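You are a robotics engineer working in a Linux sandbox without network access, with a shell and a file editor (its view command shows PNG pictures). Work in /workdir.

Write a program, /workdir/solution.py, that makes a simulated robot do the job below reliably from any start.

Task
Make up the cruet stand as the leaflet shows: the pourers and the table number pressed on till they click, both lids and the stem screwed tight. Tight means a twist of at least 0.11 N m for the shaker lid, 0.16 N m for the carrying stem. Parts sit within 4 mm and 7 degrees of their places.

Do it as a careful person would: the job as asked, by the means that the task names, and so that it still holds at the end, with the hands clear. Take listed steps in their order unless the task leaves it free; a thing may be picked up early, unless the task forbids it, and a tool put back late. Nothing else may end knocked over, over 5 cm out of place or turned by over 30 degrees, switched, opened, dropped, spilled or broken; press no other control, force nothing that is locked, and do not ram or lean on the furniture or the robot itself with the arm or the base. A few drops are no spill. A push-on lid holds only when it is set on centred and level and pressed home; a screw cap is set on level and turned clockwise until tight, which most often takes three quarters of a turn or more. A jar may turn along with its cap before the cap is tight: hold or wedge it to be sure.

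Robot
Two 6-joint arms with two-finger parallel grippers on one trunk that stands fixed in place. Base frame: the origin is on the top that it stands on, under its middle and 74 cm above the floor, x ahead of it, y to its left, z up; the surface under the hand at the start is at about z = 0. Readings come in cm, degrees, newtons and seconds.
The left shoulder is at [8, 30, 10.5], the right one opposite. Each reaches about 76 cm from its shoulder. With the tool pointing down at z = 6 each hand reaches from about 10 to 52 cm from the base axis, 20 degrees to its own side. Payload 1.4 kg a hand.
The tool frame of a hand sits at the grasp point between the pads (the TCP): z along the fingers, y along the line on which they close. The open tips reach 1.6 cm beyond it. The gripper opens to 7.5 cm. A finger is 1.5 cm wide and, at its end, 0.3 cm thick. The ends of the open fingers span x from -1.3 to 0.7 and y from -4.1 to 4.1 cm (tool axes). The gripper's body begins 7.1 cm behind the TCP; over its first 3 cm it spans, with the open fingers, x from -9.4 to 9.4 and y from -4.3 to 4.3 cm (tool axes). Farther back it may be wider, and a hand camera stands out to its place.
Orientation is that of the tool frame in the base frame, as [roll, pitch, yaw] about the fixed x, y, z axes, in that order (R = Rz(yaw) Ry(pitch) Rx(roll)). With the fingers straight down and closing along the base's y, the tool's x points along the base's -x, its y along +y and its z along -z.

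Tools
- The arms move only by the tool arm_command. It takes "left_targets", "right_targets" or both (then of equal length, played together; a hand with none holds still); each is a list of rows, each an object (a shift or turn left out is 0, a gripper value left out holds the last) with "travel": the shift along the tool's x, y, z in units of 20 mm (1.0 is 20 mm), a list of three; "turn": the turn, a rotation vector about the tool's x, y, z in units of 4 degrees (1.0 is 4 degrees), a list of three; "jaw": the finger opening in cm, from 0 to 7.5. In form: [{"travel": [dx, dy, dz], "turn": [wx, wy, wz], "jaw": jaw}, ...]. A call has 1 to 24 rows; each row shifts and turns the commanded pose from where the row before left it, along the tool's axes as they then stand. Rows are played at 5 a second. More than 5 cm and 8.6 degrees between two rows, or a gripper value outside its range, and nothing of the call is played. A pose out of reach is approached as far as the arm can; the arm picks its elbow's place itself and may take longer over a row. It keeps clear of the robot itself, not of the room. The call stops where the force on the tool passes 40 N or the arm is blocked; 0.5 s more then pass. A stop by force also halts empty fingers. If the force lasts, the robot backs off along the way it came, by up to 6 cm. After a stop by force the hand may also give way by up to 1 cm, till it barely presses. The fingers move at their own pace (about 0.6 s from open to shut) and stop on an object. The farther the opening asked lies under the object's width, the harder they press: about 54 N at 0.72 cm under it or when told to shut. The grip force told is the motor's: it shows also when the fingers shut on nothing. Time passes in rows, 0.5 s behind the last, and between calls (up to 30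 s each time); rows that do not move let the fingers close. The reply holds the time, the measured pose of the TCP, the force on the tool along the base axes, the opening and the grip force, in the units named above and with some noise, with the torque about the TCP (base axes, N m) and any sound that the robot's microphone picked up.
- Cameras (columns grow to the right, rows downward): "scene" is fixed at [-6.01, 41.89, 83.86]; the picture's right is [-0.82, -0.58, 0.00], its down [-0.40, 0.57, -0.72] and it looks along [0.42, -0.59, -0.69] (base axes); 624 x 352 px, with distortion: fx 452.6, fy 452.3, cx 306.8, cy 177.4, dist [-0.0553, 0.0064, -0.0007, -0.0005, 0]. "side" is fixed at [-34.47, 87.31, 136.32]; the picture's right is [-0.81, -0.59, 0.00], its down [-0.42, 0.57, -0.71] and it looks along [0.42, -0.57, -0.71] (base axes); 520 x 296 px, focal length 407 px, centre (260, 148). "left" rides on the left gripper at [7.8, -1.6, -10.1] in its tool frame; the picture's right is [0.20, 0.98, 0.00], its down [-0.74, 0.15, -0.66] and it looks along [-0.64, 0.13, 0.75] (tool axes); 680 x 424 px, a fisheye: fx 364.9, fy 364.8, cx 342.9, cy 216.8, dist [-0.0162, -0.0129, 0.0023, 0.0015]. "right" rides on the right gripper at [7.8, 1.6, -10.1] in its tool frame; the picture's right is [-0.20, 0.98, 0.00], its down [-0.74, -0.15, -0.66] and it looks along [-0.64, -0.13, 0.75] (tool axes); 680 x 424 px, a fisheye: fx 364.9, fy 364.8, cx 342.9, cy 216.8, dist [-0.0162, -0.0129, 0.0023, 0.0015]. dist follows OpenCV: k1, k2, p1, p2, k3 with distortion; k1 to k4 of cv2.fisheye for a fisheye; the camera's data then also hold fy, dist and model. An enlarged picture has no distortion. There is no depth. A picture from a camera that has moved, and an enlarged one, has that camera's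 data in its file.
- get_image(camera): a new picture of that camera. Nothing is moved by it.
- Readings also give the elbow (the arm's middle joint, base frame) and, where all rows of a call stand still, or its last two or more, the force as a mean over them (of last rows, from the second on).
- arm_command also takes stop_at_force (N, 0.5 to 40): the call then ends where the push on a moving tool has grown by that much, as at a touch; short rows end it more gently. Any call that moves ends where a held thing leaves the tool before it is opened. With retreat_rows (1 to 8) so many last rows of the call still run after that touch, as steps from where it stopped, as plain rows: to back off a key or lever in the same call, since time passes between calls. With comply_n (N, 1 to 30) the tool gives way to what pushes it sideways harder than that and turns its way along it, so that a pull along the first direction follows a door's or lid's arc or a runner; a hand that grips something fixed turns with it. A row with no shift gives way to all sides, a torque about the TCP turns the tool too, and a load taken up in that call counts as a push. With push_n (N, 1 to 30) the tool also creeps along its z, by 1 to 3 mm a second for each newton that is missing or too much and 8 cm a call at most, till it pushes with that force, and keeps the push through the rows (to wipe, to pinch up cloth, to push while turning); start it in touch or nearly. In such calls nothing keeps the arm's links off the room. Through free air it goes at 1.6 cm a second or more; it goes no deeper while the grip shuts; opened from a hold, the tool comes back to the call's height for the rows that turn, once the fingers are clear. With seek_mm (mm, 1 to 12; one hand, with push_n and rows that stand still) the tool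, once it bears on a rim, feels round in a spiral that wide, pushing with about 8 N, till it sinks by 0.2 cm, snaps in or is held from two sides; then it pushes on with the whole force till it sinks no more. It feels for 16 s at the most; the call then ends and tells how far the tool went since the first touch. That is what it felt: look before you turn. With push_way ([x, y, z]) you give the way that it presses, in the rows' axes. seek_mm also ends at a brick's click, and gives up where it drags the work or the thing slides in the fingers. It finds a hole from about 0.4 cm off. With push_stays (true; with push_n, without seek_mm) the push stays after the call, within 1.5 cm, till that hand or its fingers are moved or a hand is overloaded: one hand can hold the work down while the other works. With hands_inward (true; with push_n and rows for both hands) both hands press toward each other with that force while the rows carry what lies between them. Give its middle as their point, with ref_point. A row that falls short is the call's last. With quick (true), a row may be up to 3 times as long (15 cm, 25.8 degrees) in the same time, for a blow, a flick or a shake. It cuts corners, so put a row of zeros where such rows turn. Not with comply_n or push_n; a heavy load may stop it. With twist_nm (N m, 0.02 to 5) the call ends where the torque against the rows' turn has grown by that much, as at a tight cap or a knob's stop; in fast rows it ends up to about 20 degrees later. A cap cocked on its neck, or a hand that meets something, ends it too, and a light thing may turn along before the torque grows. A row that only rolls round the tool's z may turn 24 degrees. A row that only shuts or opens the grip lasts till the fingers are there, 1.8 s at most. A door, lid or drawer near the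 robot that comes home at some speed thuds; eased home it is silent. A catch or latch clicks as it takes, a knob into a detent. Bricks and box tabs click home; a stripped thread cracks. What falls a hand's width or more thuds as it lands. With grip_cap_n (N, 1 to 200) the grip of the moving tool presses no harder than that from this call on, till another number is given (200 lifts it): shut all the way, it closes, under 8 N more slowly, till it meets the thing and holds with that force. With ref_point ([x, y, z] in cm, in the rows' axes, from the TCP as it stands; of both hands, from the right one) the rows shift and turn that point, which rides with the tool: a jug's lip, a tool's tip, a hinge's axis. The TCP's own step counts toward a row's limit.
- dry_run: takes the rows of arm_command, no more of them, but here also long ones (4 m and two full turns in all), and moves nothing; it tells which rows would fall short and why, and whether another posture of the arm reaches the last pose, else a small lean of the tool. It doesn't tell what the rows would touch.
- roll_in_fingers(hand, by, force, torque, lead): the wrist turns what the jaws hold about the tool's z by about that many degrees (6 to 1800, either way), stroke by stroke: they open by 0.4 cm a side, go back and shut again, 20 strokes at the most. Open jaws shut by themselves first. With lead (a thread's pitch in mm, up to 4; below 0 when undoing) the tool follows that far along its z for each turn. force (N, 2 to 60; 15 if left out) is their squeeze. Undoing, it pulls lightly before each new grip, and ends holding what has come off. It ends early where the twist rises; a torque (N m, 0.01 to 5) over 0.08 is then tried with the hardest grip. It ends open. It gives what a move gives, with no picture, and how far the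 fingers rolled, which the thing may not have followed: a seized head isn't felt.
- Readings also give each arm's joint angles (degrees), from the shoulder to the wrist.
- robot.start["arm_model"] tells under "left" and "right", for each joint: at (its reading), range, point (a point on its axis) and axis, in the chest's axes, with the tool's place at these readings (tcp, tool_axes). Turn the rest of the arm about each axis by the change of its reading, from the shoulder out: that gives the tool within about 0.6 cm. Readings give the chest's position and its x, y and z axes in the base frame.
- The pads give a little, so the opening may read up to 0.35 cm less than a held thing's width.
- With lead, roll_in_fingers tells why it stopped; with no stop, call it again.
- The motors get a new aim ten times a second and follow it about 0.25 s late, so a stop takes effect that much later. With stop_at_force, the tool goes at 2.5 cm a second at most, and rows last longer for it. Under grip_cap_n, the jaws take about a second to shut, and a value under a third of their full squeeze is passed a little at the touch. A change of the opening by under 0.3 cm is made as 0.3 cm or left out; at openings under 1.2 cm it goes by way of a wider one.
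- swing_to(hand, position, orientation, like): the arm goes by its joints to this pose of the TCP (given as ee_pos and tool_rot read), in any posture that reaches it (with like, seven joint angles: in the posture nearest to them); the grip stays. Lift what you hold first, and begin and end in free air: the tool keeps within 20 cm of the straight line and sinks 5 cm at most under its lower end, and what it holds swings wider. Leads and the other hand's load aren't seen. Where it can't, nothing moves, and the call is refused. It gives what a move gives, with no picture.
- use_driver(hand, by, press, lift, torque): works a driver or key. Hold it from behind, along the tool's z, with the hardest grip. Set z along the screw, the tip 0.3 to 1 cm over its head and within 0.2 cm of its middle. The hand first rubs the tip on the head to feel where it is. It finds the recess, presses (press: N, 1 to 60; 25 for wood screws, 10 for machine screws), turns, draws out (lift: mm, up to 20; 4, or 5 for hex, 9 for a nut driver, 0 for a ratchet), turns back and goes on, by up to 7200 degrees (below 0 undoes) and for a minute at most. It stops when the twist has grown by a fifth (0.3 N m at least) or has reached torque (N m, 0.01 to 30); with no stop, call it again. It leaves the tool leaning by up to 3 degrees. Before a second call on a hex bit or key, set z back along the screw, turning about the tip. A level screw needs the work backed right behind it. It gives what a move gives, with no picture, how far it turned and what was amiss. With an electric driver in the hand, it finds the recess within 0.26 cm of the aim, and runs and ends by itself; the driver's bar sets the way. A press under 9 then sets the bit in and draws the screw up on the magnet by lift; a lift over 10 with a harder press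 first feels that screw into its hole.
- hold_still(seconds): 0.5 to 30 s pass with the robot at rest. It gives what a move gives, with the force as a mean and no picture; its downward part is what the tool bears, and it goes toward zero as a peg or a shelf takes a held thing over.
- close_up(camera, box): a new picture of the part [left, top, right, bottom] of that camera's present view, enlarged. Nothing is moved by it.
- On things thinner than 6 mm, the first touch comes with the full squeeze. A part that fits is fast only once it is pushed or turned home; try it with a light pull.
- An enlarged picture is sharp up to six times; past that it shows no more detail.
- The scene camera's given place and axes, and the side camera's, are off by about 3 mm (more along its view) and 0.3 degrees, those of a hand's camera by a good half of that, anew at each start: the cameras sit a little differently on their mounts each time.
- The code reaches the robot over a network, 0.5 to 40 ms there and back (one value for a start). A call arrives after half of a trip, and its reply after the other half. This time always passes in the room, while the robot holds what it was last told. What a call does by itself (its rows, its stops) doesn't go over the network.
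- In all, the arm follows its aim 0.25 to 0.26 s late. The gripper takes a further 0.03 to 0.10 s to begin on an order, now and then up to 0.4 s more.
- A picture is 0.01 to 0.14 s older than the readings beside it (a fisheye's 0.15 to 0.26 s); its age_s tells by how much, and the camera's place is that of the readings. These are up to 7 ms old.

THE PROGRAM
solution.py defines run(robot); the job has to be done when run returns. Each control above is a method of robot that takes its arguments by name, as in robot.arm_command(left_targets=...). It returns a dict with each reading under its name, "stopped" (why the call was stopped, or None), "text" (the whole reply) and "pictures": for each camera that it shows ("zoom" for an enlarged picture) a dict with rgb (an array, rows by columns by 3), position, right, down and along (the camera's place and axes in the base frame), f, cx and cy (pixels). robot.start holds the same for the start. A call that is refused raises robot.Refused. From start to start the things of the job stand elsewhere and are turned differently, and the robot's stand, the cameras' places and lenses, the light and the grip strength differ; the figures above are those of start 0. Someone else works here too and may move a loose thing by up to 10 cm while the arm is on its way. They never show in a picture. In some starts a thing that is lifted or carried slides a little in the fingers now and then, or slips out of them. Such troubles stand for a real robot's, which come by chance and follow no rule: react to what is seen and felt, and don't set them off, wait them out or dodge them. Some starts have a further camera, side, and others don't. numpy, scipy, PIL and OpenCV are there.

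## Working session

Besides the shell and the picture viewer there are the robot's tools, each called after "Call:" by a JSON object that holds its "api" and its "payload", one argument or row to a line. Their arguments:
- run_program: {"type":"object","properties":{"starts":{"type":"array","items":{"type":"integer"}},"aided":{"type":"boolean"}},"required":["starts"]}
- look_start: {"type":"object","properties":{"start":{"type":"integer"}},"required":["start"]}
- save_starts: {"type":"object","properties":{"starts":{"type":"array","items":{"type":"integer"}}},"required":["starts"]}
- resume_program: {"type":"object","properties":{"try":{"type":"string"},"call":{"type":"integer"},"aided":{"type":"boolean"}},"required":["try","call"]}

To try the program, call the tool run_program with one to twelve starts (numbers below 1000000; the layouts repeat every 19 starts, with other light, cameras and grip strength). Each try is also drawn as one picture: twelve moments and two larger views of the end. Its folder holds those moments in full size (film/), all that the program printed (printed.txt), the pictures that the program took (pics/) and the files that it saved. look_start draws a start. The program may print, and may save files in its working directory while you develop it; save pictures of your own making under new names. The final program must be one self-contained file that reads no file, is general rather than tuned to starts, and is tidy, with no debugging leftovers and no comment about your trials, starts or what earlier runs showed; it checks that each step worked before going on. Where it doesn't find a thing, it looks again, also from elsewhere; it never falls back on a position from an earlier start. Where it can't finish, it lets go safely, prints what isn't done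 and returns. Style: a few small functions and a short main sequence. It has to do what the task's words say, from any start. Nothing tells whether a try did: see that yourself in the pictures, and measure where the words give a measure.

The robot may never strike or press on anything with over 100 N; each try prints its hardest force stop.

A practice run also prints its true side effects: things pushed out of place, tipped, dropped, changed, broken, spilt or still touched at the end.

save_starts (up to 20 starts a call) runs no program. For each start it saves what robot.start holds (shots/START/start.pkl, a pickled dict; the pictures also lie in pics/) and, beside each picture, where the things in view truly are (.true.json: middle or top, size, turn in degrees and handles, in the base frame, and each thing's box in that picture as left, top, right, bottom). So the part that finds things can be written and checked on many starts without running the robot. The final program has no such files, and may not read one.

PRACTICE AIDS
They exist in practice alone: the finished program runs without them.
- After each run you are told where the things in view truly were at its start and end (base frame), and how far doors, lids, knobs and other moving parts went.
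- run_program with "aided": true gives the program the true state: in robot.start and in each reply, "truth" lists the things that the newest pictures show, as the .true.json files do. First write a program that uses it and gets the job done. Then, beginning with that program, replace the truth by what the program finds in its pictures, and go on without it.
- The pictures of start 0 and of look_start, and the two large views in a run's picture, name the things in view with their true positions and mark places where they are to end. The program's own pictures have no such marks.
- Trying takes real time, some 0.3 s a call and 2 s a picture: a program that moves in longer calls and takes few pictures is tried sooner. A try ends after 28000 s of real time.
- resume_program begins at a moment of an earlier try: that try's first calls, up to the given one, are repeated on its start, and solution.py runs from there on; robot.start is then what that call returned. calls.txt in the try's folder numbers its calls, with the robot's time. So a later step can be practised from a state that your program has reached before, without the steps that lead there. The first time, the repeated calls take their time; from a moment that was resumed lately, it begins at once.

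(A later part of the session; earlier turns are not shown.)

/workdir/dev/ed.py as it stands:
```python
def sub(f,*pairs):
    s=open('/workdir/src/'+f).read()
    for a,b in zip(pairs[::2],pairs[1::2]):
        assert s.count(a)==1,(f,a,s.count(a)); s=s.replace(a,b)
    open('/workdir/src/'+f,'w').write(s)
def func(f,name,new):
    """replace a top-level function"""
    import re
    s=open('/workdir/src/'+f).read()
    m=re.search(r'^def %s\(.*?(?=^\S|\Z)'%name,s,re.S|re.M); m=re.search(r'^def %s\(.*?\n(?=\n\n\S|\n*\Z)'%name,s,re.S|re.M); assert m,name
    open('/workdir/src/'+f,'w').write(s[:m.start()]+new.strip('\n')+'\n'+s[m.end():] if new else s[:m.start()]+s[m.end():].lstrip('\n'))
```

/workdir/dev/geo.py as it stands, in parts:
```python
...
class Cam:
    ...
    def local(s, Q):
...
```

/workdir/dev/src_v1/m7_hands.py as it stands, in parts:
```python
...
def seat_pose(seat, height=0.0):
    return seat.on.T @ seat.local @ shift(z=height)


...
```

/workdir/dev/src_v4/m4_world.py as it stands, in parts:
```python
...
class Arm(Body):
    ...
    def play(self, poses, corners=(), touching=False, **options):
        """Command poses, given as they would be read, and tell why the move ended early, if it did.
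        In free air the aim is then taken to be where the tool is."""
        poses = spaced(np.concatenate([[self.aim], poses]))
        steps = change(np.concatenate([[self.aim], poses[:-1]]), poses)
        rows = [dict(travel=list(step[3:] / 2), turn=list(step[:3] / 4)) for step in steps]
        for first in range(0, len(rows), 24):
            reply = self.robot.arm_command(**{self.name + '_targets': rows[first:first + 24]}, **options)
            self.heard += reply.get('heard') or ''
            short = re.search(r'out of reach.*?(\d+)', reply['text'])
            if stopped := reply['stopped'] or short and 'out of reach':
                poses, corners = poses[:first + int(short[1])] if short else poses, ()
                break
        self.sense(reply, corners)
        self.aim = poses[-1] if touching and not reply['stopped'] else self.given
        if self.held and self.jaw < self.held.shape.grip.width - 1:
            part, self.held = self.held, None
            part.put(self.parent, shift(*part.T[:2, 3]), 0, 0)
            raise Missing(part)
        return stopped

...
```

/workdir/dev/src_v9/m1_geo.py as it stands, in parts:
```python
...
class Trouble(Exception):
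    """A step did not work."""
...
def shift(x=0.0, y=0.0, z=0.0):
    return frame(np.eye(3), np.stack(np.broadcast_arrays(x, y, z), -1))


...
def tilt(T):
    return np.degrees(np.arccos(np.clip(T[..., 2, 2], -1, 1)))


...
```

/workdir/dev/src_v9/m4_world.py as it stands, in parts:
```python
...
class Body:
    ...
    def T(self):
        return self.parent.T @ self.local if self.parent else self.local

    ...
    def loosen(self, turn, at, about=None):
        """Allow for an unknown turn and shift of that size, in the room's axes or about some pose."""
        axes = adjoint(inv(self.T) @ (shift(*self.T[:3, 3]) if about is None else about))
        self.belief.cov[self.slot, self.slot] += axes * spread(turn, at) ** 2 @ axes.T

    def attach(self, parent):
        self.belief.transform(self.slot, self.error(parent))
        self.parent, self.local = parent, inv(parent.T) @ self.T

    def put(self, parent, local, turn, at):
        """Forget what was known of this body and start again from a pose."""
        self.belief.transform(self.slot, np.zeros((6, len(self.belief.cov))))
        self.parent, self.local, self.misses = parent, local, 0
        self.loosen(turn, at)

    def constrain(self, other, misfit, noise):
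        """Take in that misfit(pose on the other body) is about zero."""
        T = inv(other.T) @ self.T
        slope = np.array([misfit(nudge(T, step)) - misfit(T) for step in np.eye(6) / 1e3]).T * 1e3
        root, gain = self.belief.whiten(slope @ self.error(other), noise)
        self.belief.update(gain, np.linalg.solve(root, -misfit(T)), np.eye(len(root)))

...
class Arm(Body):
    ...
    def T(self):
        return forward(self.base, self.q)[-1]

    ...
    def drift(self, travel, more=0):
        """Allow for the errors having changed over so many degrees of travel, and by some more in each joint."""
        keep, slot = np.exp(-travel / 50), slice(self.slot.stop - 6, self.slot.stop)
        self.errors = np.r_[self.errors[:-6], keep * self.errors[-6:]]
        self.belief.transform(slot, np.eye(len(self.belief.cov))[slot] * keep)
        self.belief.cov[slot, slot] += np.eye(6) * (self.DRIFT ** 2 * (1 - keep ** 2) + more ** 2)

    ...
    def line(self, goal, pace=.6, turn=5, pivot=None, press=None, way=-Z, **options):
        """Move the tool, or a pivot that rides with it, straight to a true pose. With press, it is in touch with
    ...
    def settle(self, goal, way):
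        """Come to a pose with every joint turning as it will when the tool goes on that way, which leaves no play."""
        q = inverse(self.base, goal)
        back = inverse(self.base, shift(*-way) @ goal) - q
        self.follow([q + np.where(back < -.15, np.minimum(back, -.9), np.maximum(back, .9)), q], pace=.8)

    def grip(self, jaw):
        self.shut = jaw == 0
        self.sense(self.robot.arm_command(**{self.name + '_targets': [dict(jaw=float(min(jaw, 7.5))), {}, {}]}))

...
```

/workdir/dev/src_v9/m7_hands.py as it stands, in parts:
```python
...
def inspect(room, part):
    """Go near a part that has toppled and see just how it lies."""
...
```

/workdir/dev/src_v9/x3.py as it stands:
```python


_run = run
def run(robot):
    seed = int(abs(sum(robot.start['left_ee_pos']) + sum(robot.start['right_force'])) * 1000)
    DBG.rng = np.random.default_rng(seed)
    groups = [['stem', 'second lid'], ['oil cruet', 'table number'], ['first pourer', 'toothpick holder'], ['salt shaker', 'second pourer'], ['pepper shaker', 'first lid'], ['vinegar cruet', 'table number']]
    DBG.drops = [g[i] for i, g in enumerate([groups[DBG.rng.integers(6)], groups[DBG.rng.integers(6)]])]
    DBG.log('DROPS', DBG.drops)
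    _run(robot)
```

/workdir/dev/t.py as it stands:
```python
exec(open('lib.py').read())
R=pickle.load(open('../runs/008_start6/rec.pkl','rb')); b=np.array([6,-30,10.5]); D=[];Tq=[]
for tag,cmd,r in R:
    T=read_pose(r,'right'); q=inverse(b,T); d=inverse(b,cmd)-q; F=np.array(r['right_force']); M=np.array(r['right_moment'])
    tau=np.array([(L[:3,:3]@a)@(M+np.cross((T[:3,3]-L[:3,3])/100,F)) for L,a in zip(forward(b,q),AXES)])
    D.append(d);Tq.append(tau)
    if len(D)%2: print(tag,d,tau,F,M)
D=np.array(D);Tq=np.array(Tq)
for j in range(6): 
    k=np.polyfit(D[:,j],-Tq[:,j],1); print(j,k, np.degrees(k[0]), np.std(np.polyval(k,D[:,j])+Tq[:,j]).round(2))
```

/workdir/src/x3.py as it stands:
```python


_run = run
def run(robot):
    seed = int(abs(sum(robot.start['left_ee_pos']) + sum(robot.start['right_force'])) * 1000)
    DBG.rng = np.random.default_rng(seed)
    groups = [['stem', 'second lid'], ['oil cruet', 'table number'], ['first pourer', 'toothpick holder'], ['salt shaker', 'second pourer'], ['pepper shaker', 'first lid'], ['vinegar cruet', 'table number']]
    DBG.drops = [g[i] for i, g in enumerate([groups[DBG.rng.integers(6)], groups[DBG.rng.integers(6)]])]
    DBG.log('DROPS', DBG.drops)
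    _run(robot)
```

```bash
cd /workdir/runs; ls | cut -c1-3 | uniq -c | tr '\n' ' '; echo; for p in pourer number stem lid; do echo $p; grep -h -E "down (first |second |table )?$p" 02[0-6]_*/log.txt 019_*/log.txt 2>/dev/null | sed -E 's/.*down [a-z ]+ (-?[0-9.]+) .*/\1/' | sort -n | tr '\n' ' '; echo; done; grep -h TROUBLE 02[0-6]_*/log.txt | sed -E 's/.*TROUBLE //; s/first |second //' | sort | uniq -c | sort -rn
```

```text
      1 002       1 003       2 004       3 005       1 006       1 007       1 008       1 009       1 010       1 011       1 012       3 013       8 014       4 015       1 016       1 017       1 018       6 019      12 020      12 021      12 022      12 023       2 024       1 025       6 026 
pourer
-0.53 -0.23 -0.22 -0.20 -0.19 -0.05 -0.05 -0.05 -0.04 -0.03 -0.01 -0.01 0.01 0.02 0.02 0.04 0.04 0.05 0.05 0.06 0.07 0.09 0.10 0.10 0.12 0.12 0.14 0.14 0.15 0.15 0.15 0.16 0.16 0.16 0.16 0.16 0.16 0.17 0.17 0.17 0.17 0.17 0.17 0.17 0.17 0.17 0.18 0.18 0.18 0.18 0.19 0.19 0.19 0.19 0.19 0.20 0.20 0.20 0.20 0.20 0.20 0.20 0.20 0.21 0.21 0.21 0.21 0.22 0.22 0.22 0.22 0.22 0.22 0.23 0.23 0.23 0.23 0.23 0.23 0.23 0.23 0.23 0.23 0.24 0.24 0.24 0.24 0.24 0.24 0.25 0.25 0.25 0.25 0.26 0.26 0.26 0.26 0.26 0.26 0.26 0.27 0.28 0.28 0.28 0.28 0.29 0.30 0.30 0.31 0.31 0.32 0.33 0.34 0.34 0.34 0.34 0.35 0.37 0.39 0.43 0.47 0.96 0.97 1.06 1.07 1.17 1.19 1.42 
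number
-0.78 -0.26 -0.24 -0.18 -0.15 -0.06 -0.05 -0.04 -0.04 -0.04 -0.04 -0.04 -0.02 -0.00 -0.00 -0.00 0.00 0.00 0.01 0.01 0.02 0.03 0.03 0.03 0.03 0.04 0.04 0.05 0.05 0.05 0.05 0.05 0.06 0.06 0.06 0.07 0.07 0.07 0.08 0.08 0.08 0.08 0.09 0.09 0.10 0.10 0.10 0.11 0.12 0.12 0.12 0.12 0.12 0.13 0.14 0.14 0.14 0.15 0.15 0.16 0.18 0.19 0.20 0.22 0.23 0.24 0.25 0.26 0.27 0.27 0.29 0.34 0.36 0.39 0.43 0.44 0.45 0.48 0.50 0.50 0.52 0.53 0.55 0.56 0.67 0.67 0.69 0.79 0.92 0.94 0.98 1.01 1.05 
stem
0.25 0.28 0.28 0.30 0.30 0.31 0.31 0.31 0.32 0.32 0.32 0.33 0.33 0.34 0.34 0.34 0.34 0.34 0.35 0.35 0.35 0.35 0.36 0.36 0.37 0.37 0.37 0.37 0.38 0.38 0.38 0.39 0.39 0.39 0.40 0.40 0.40 0.40 0.41 0.41 0.42 0.43 0.43 0.43 0.44 0.45 0.45 0.46 0.46 0.53 1.17 1.17 1.18 1.20 1.20 1.28 
lid
0.24 0.29 0.31 0.32 0.32 0.32 0.32 0.32 0.33 0.33 0.34 0.34 0.35 0.35 0.36 0.36 0.36 0.36 0.37 0.37 0.37 0.37 0.37 0.38 0.38 0.38 0.38 0.38 0.38 0.38 0.39 0.39 0.39 0.39 0.39 0.39 0.39 0.39 0.39 0.40 0.40 0.40 0.40 0.40 0.40 0.40 0.40 0.41 0.42 0.42 0.42 0.42 0.42 0.42 0.42 0.42 0.43 0.43 0.43 0.43 0.43 0.43 0.43 0.43 0.44 0.44 0.44 0.44 0.44 0.44 0.45 0.45 0.45 0.45 0.45 0.46 0.46 0.46 0.46 0.46 0.47 0.47 0.47 0.48 0.49 0.49 0.49 0.49 0.49 0.51 0.51 0.52 0.56 0.56 0.61 0.68 0.69 0.73 0.85 0.94 1.05 
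     37 the right arm was stopped: out of reach
     18 the table number is not where it was
     18 no free way for the right arm
     16 no way to take the table number
     10 no way to take the pourer
      8 the pourer is not where it was
      7 the lid is not where it was
      6 the salt shaker is not where it was
      4 the stem did not go into its place
      4 the pourer did not go into its place
      4 no way to take the salt shaker
      2 the table number did not go into its place
      1 the toothpick holder is not where it was
      1 the salt shaker has moved
```

```bash
cd /workdir; grep -l seek_mm -r dev src tmp 2>/dev/null | head; grep -l seek_mm runs/*/log.txt | head
```

```text
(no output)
```

```bash
cd /workdir; cat src/m7_hands.py | sed -n 1,215p; cat build.sh; cat src/x2.py
```

```text
# ---------------------------------------------------------------- picking and placing

COLLAR_GRIPPED = 2.22  # Jaws that read wider on a standing pourer have caught the socket under it too.


def nearest(part, T, local, like):
    """Of the tool poses that hold a part at pose T, however it is turned about its axis, the one most like another."""
    tools = T @ spin(Z, [0, 180] if part.shape.turns else np.arange(360)) @ local
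    return tools[np.sum(tools[:, :3, :3] * like[:3, :3], (1, 2)).argmax()]


def grasp_on(part, plan, like):
    return nearest(part, part.T, grasps(part, plan.lean)[0, 0], like)


def seated(part, seat, slack=1):
    off = inv(seat_pose(seat)) @ part.T
    return length(off[:3, 3]) < .4 * slack and tilt(off) < 6 * slack


def pictures(room, arm, at):
    """A point as seen by the working hand, the other hand and the fixed camera."""
    views = (arm.camera, None), (room.other(arm).camera, at), (room.scene, at)
    return [(camera, picture) for camera, point in views if (picture := room.snap(camera, point))]


def watch(room, thing, shots):
    """Correct the belief by pictures. Gives how much of a thing each of them shows."""
    looks = [room.look(camera, picture=picture) for camera, picture in shots]
    return [look[thing] for look in looks if thing in look] or [0]


def unsettle(room, thing, doubt):
    """Allow for a thing having slid on the table or in the fingers, and for the arm being off."""
    if thing.parent in room.things:
        thing.loosen(0, (.03, .03, 0))
        unsettle(room, thing.parent, doubt)
    elif thing.parent in room.arms:
        thing.loosen(doubt * np.array([.7, 7, 3 * bool(thing.shape.turns)]), doubt * np.array([.6, .05, .6]),
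                     thing.parent.T)
        thing.parent.drift(0, 1.3 * doubt)
    elif lying(thing.T):
        thing.loosen((doubt, doubt, 4 * doubt), (doubt, doubt, .1 * doubt))
    else:
        thing.loosen((0, 0, 4 * doubt * bool(thing.shape.turns)), (doubt, doubt, 0))


def confirm(room, arm, thing, at=None):
    """Make sure that a thing is still about where it was, or as it was in the fingers.
    That it has moved is believed only where this explains the pictures clearly better."""
    shots = pictures(room, arm, middle(thing.shape, thing.T) if at is None else at)
    before, trials = room.belief.state(), []
    for doubt, order in (.2, shots), (1, shots), (1, shots[::-1]):
        room.belief.restore(before)
        unsettle(room, thing, doubt)
        shares = watch(room, thing, order)
        trials.append((np.mean(shares) - .07 * doubt, max(shares), room.belief.state()))
        DBG.log('  confirm', thing.name, doubt, np.round(shares, 2), DBG.err(thing))  # dbg
        if min(shares) > .3 and np.mean(shares) > .38:
            break
    _, best, after = max(trials, key=score)
    room.belief.restore(after if best > .22 else before)
    if best <= .22 and thing is not arm.held:
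        raise Missing(thing)


def close_on(room, plan, part, like):
    """Bring the open hand round a part, looking on the way, and shut it."""
    arm = plan.arm
    travel(room, arm, coming(grasp_on(part, plan, like), [5])[0])
    room.look(arm.camera)
    for _ in range(3):
        tool = grasp_on(part, plan, like)
        arm.settle(coming(tool, [3])[0], way_in(tool))
        if room.look(arm.camera).get(part, 1) < .2:
            confirm(room, arm, part)
        miss = change(arm.T, coming(grasp_on(part, plan, like), [3])[0])
        DBG.log('  hover', part.name, DBG.err(part), 'miss', miss, 'sd', np.sqrt(np.diag(part.doubt(arm))))  # dbg
        if length(miss[3:]) < .25:
            break
    shut(arm, part, grasp_on(part, plan, like))


def shut(arm, part, tool):
    arm.line(tool)
    arm.grip(0)
    DBG.log('  gripped', part.name, arm.jaw, arm.reply[arm.name + '_grasp_force'], DBG.err(part))  # dbg
    if not -.6 < arm.jaw - part.shape.grip.width < .1:
        let_go(arm, part)
        raise Missing(part)


def lift(room, arm, part):
    for thing in room.things:
        if thing.parent is part and thing.name == 'socket':
            thing.attach(room.table)
    part.attach(arm)
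    arm.held = part
    part.loosen(2, .15)
    part.constrain(arm, lambda T: np.r_[apply(T, part.shape.grip.height * Z)[1], T[1, 2]], (.04, .015))
    arm.drift(3)
    arm.line(shift(z=3.5) @ arm.T)
    room.look(arm.camera)


def inspect(room, part):
    """Go near a part that has toppled and see just how it lies."""
    cost, tools, *_ = holds(room, room.things, part, Seat(room.table, part.T))
    k = np.unravel_index(cost.argmin(), cost.shape)
    if cost[k] < np.inf:
        room.arms[k[0]].grip(7.5)
        travel(room, room.arms[k[0]], coming(tools[k], [5])[0], short=4)
    find_again(room, part)
    confirm(room, room.arms[k[0]], part)


def fetch(room, plan, part):
    """Take hold of a part, and lift it unless it already is where it is to be fastened."""
    arm, planned = plan.arm, part.T
    there = plan.seat.press and seated(part, plan.seat, 2.5)
    like = plan.place if there else plan.pick
    DBG.log('PLAN', part.name, '%.1f' % plan.cost, plan.arm.name, plan.lean, plan.sweep, plan.seat.on.name, *plan.seat.local[:3, 2:].T)  # dbg
    arm.grip(opening(part))
    travel(room, arm, coming(like, [5])[0], short=6)
    confirm(room, arm, part)
    if length(part.T[:3, 3] - planned[:3, 3]) > 1.5:
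        raise Trouble(f'the {part.name} has moved')
    close_on(room, plan, part, like)
    if there:
        return
    if part.shape is POURER and not lying(part.T) and arm.jaw > COLLAR_GRIPPED:
        arm.grip(opening(part))
        shut(arm, part, shift(z=.25) @ arm.T)
    lift(room, arm, part)


def align(room, plan, part):
    """Hold a part just over its seat, watched by the other hand."""
    arm, helper, seat = plan.arm, room.other(plan.arm), plan.seat

    def aim(height):
        return nearest(part, seat_pose(seat, seat.depth + height), inv(part.local), plan.place)

    travel(room, arm, aim(2.5), short=5)
    if seat.on is room.table:
        return travel(room, arm, aim(1))
    mouth = seat_pose(seat, seat.depth)
    busy = [aim(1), *turned(aim(0), mouth, np.linspace(0, plan.sweep, 4))]
    with suppress(Trouble):
        travel(room, helper, viewpoint(room, helper, mouth[:3, 3] + Z, busy), may_ask=False)
    DBG.log('  helper', helper.name, helper.q, apply(inv(helper.camera.T), mouth[:3, 3]), helper.shy)  # dbg
    room.look(helper.camera)
    confirm(room, arm, seat.on, mouth[:3, 3])
    travel(room, arm, aim(2.5))
    confirm(room, arm, part, mouth[:3, 3] + 2 * Z)
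    for _ in range(4):
        arm.settle(aim(.7), -Z)
        shares = watch(room, part, pictures(room, arm, mouth[:3, 3] + Z))
        if max(shares) < .3 or min(shares) < .12:
            confirm(room, arm, part, mouth[:3, 3] + Z)
        off = inv(seat_pose(seat, seat.depth)) @ part.T
        DBG.log('  align', part.name, DBG.err(part), '|', DBG.err(seat.on), 'off', off[:3, 3], 'tilt %.1f' % tilt(off), 'sd', np.sqrt(np.diag(part.doubt(seat.on))))  # dbg
        if length(off[:2, 3]) < .08 and tilt(off) < 1.5 and length(change(arm.T, aim(.7))[:3]) < 2.5:
            break


def turned(tool, axis, angle):
    """A tool's pose after a clockwise turn about the plumb line through a pose."""
    return shift(*axis[:3, 3]) @ spin(Z, -angle) @ shift(*-axis[:3, 3]) @ tool


def set_down(arm, part, seat):
    """Lower a part into its seat till it bears."""
    def height():
        return part.T[2, 3] - seat_pose(seat)[2, 3]

    arm.heard = ''
    arm.line(shift(z=-height()) @ arm.T, pace=.3, press=0)
    arm.line(arm.T, pivot=part.T, press=4)
    DBG.log('  down', part.name, '%.2f' % height(), DBG.err(part), arm.reply[arm.name + '_force'])  # dbg
    if seat.depth and not -.45 < height() < seat.depth / 2 + .27:
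        arm.line(arm.T, press=0)
        arm.line(shift(z=seat.depth + 1.5 - height()) @ arm.T)
        arm.drift(0, .5)
        raise Trouble(f'the {part.name} did not go into its place')
    arm.held = None
    part.attach(seat.on)
    part.loosen((1.5, 1.5, 0), .15)
    if seat.press:
        part.constrain(seat.on, lambda T: np.r_[T[:2, 3] - seat.local[:2, 3], T[:2, 2]], (.08, .08, .03, .03))


def let_go(arm, part):
    arm.line(arm.T, press=0)
    arm.grip(opening(part))
    arm.line(coming(arm.T, [5])[0], pace=1)


# ---------------------------------------------------------------- fastening

def click(plan, part):
    """Press a part on, harder and harder, till it is heard to click."""
    arm = plan.arm
    for force in range(8, 37, 4):
        if 'snap' not in arm.heard:
            arm.line(arm.T, pivot=part.T, press=force)
            DBG.show('pushed %d' % force, arm, part, plan.seat.on)  # dbg
    if 'snap' not in arm.heard:
        raise Trouble(f'the {part.name} did not click')


def stroke(plan, part, angle):
    """Turn a part under a light press. Tells whether the twist stopped the hand."""
    arm = plan.arm
    arm.line(arm.T, pivot=part.T, press=10)
#!/bin/bash
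# usage: build.sh extra.py...   (dev build)
cd /workdir/src; cat m1_geo.py dbg.py m[2-9]_*.py "$@" > ../solution.py


def run(robot):
    room, things = revive(robot, ['right'])
    part = next(things[n] for n in ('first lid', 'second lid') if length(things[n].T[:2, 3] - things['pepper shaker'].T[:2, 3]) < 1)
    below = things['pepper shaker']; part.attach(below)
    seat = Seat(below, shift(z=4.95), 1.1, press=25, twist=.11, thread=540)
    here = holds(room, room.things, part, seat, np.outer([0, 1], LEANS == -10) > 0)
    plan = carry(room, here, here, seat); arm = plan.arm
    DBG.log('PLAN', plan.cost, arm.name, plan.lean, plan.sweep, part.parent.name)
    arm.grip(opening(part))
    close_on(room, plan, part, plan.place)
    def rel():
        a, b = DBG.true(part), DBG.true(below)
        return (a['yaw'] - b['yaw']) % 360
    variants = [(25, .31, 0), (25, .31, 1), (29, .25, 0), (32, .2, 0), (25, 0, 0), (32, 0, 0), (25, .4, 0), (25, .4, 1), (29, .3, 1)]
    for press, ratio, guard in variants * 3:
        inwards = unit((things['stand'].T[:3, 3] - part.T[:3, 3]) * [1, 1, 0])
        free = arm.T
        arm.line(arm.T, pivot=part.T, press=press, way=ratio * inwards - Z)
        start, rows = arm.T, []
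        first = (start - free)[:3, 3] @ inwards
        for k in range(4):
            gone = (arm.T - start)[:3, 3] @ inwards
            share = ratio * np.clip(1.3 - gone / .4, 0, 1) if guard else ratio
            arm.line(turned(arm.T, part.T, plan.sweep / 4), pivot=part.T, press=press, way=share * inwards - Z)
            rows.append((arm.reply[arm.name + '_moment'][2], (arm.T - start)[:3, 3] @ inwards, DBG.true(below)['tilt']))
            if rows[-1][2] > 11: break
        F = arm.reply[arm.name + '_force']
        arm.line(arm.T, press=0)
        rows = np.array(rows)
        DBG.log('EXP', press, ratio, guard, 'M %.3f' % rows[:, 0].mean(), 'first %.2f' % first, 'gone', rows[:, 1], 'tilt', rows[:, 2], 'creep %.2f' % (arm.T - free)[2, 3], 'rel', rel(), F, 'across %.2f' % (free[:3, 1] @ inwards), DBG.true(things['stand'])['centre'])
        regrip(room, plan, part)
    let_go(arm, part)
```

```bash
cd /workdir; cat dev/ed.py; grep -n "raise Missing(part)" -B5 src/m4_world.py; sed -n '/^def mount/,/^def put_back/p' src/m8_task.py
```

```text
def sub(f,*pairs):
    s=open('/workdir/src/'+f).read()
    for a,b in zip(pairs[::2],pairs[1::2]):
        assert s.count(a)==1,(f,a,s.count(a)); s=s.replace(a,b)
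    open('/workdir/src/'+f,'w').write(s)
def func(f,name,new):
    """replace a top-level function"""
    import re
    s=open('/workdir/src/'+f).read()
    m=re.search(r'^def %s\(.*?(?=^\S|\Z)'%name,s,re.S|re.M); m=re.search(r'^def %s\(.*?\n(?=\n\n\S|\n*\Z)'%name,s,re.S|re.M); assert m,name
    open('/workdir/src/'+f,'w').write(s[:m.start()]+new.strip('\n')+'\n'+s[m.end():] if new else s[:m.start()]+s[m.end():].lstrip('\n'))
208-        self.sense(reply, corners)
209-        self.aim = poses[-1] if touching and not reply['stopped'] else self.given
210-        if self.held and self.jaw < self.held.shape.grip.width - 1:
211-            part, self.held, self.shut = self.held, None, False
212-            part.put(self.parent, shift(*part.T[:2, 3]), 0, 0)
213:            raise Missing(part)
def mount(room, part, seat, later=()):
    """Get a part fast on its seat, trying again after whatever goes wrong. Gives the reason if it can't be done.
    If its turn only comes later, it is at most moved to a handier place."""
    plan, reason = None, 'it does not stay in its place'
    for arm in room.arms:
        arm.shy, arm.mishaps = 0, []
    for _ in range(3 if later else 9):
        try:
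            take_stock(room, part)
            if not (plan and plan.arm.held):
                if tilt(part.T) > 45:
                    inspect(room, part)
                plan = plan_move(room, part, seat, later)
                if later and (plan.seat.on is not room.table or plan.cost > 70):
                    return None
                fetch(room, plan, part)
            if attempt(room, plan, part) and plan.seat is seat:
                return part.put(seat.on, seat.local, .2, (.02, .02, .03) if seat.press else (.09, .09, .02))
            if later:
                return None
        except (Trouble, room.robot.Refused) as trouble:
            reason = str(trouble)
            for arm in room.arms:
                arm.mishaps.append(arm.T)
            DBG.trouble(room, trouble)  # dbg
    if plan and plan.arm.held:
        put_back(room, plan, part)
    return reason


def put_back(room, plan, part):
```

```bash
cd /workdir; python3 - <<'E'
exec(open('dev/ed.py').read())
sub('m4_world.py', """            part, self.held, self.shut = self.held, None, False
            part.put(self.parent, shift(*part.T[:2, 3]), 0, 0)
""", """            part, self.held = self.held, None
            part.put(self.parent, shift(*part.T[:2, 3]), 0, 0)
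            self.grip(part.shape.grip.width)
""")
func('m7_hands.py', 'set_down', '''
def lower(arm, part, seat):
    """Lower a part till it bears. Gives how high over its seat it has come to rest."""
    arm.line(shift(z=seat_pose(seat)[2, 3] - part.T[2, 3]) @ arm.T, pace=.3, press=0)
    arm.line(arm.T, pivot=part.T, press=4)
    DBG.log('  down', part.name, '%.2f' % (part.T[2, 3] - seat_pose(seat)[2, 3]), DBG.err(part), arm.reply[arm.name + '_force'])  # dbg
    return part.T[2, 3] - seat_pose(seat)[2, 3]


def set_down(arm, part, seat):
    """Put a part into its seat. While it catches on the rim, try a little to each side."""
    arm.heard, over, asides = '', arm.T, [X, -X, Y, -Y]
    while not -.45 < (height := lower(arm, part, seat)) < seat.depth / 2 + .27 and seat.depth:
        arm.line(arm.T, press=0)
        arm.line(shift(z=seat.depth + 1.5 - height) @ arm.T)
        if height < 0 or not asides:
            arm.drift(0, .5)
            raise Trouble(f'the {part.name} did not go into its place')
        arm.settle(shift(*.18 * asides.pop()) @ over, -Z)
    arm.held = None
    part.attach(seat.on)
    part.loosen((1.5, 1.5, 0), .15)
    if seat.press:
        part.constrain(seat.on, lambda T: np.r_[T[:2, 3] - seat.local[:2, 3], T[:2, 2]], (.08, .08, .03, .03))
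''')
sub('m7_hands.py', '"""Go near a part that has toppled and see just how it lies."""', '"""Go near a part that has toppled or gone astray, and see just how it lies."""')
sub('m8_task.py', """                if tilt(part.T) > 45:
                    inspect(room, part)
                plan =""", """                if tilt(part.T) > 45 or part.parent is room.table and room.arms[0].mishaps:
                    inspect(room, part)
                plan =""")
E
grep -n "class Missing" -A8 src/m1_geo.py; grep -h -E "down (table )?number (0\.[89]|1\.)" -A7 runs/019_*/log.txt runs/02*/log.txt | grep -v " look " | cut -c1-170
```

```text
26:class Missing(Trouble):
27-    """A thing is not where it was thought to be."""
28-
29-    def __init__(self, thing):
30-        super().__init__(f'the {thing.name} is not where it was')
31-        thing.misses = 9
32-
33-
34-# ---------------------------------------------------------------- geometry
[1127|1572]   down table number 0.92 [ 0.89  0.85 -0.25] tilt 1/1 [-4.9, -0.4, 5.3]
[1129|1575] TROUBLE the table number did not go into its place
[1133|1575]   confirm stem 0.82 [ 0.93  0.89 -0.03] tilt 0/0
--
[86|223]   down table number 0.94 [2.12 0.39 0.85] tilt 105/105 [0.7, -0.7, 2.3]
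[89|227]   call r {} pos [17.78, -30.97, 2.47] F [-0.4, 0.4, -1.5] M [-0.03, -0.03, 0.0] {'right hand out of reach, approached as far as the arm can': "row 1 (row 1: the 
[91|227]   confirm table number 0.2 [0.66 0.  ] [0.85 0.19 0.14] tilt 104/105
[91|227]   confirm table number 1 [0.66 0.  ] [0.82 0.2  0.15] tilt 104/105
--
[990|1656]   down table number 0.98 [-0.5  -0.53 -0.26] tilt 2/4 [-0.2, -0.2, 5.1]
[992|1659] TROUBLE the table number did not go into its place
[995|1659]   confirm stem 0.2 [0.65 0.62] [-0.42 -0.53  0.01] tilt 0/0
--
[72|166]   down table number 1.01 [0.46 0.23 1.01] tilt 105/104 [-0.7, -3.2, 4.1]
[76|172]   confirm table number 0.2 [0.77] [ 0.28 -0.18  0.29] tilt 104/105
[76|172]   ## done [-2.9, -6.8, -2.7] [0.07, -0.03, -0.02] z 6.36 6.1 [19.7, 21.6, 0.9] 0 105 | [ 0.28 -0.18  0.29] tilt 104/105
[76|172] PLAN stem 4.4 right 35 120 stand [0. 0. 1.] [3.   0.   1.45]
[81|184]   confirm stem 0.2 [0.77 0.62] [ 1.04 -0.03 -0.03] tilt 0/0
--
[1003|1597]   down table number 1.05 [ 0.56  1.02 -0.15] tilt 1/2 [-2.2, 0.2, 5.1]
[1005|1599] TROUBLE the table number did not go into its place
[1006|1602]   helper left [-28.68 -43.22  22.63  64.59 -23.4   21.4 ] [  0.36 -10.2   41.41] 0.0
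[1010|1602]   confirm stem 0.2 [0.71 0.56 0.74] [ 0.48  0.93 -0.04] tilt 1/0
```

```bash
cd /workdir; ./build.sh x3.py; cd tmp; export OMP_NUM_THREADS=1 OPENBLAS_NUM_THREADS=1; timeout 500 python3 t.py 3 2>&1 | tail -5
```

```text
== 3 0 second 16.6 r110  [18.  9.]; stem 4.5 r45 120 ; oil cr 2.0 l40  ; vinega 5.2 r45  ; TROUBLE the right arm was stopped: the held thing has left the tool; first  2.8 l25  ; second 8.0 l75  ; salt s 2.5 r45  ; pepper 2.3 r-20  ; first  11.9 l45 120 ; second 12.5 r35 75 ; toothp 5.2 r50  ; table  14.3 r75  ; 39s rows 2888
```

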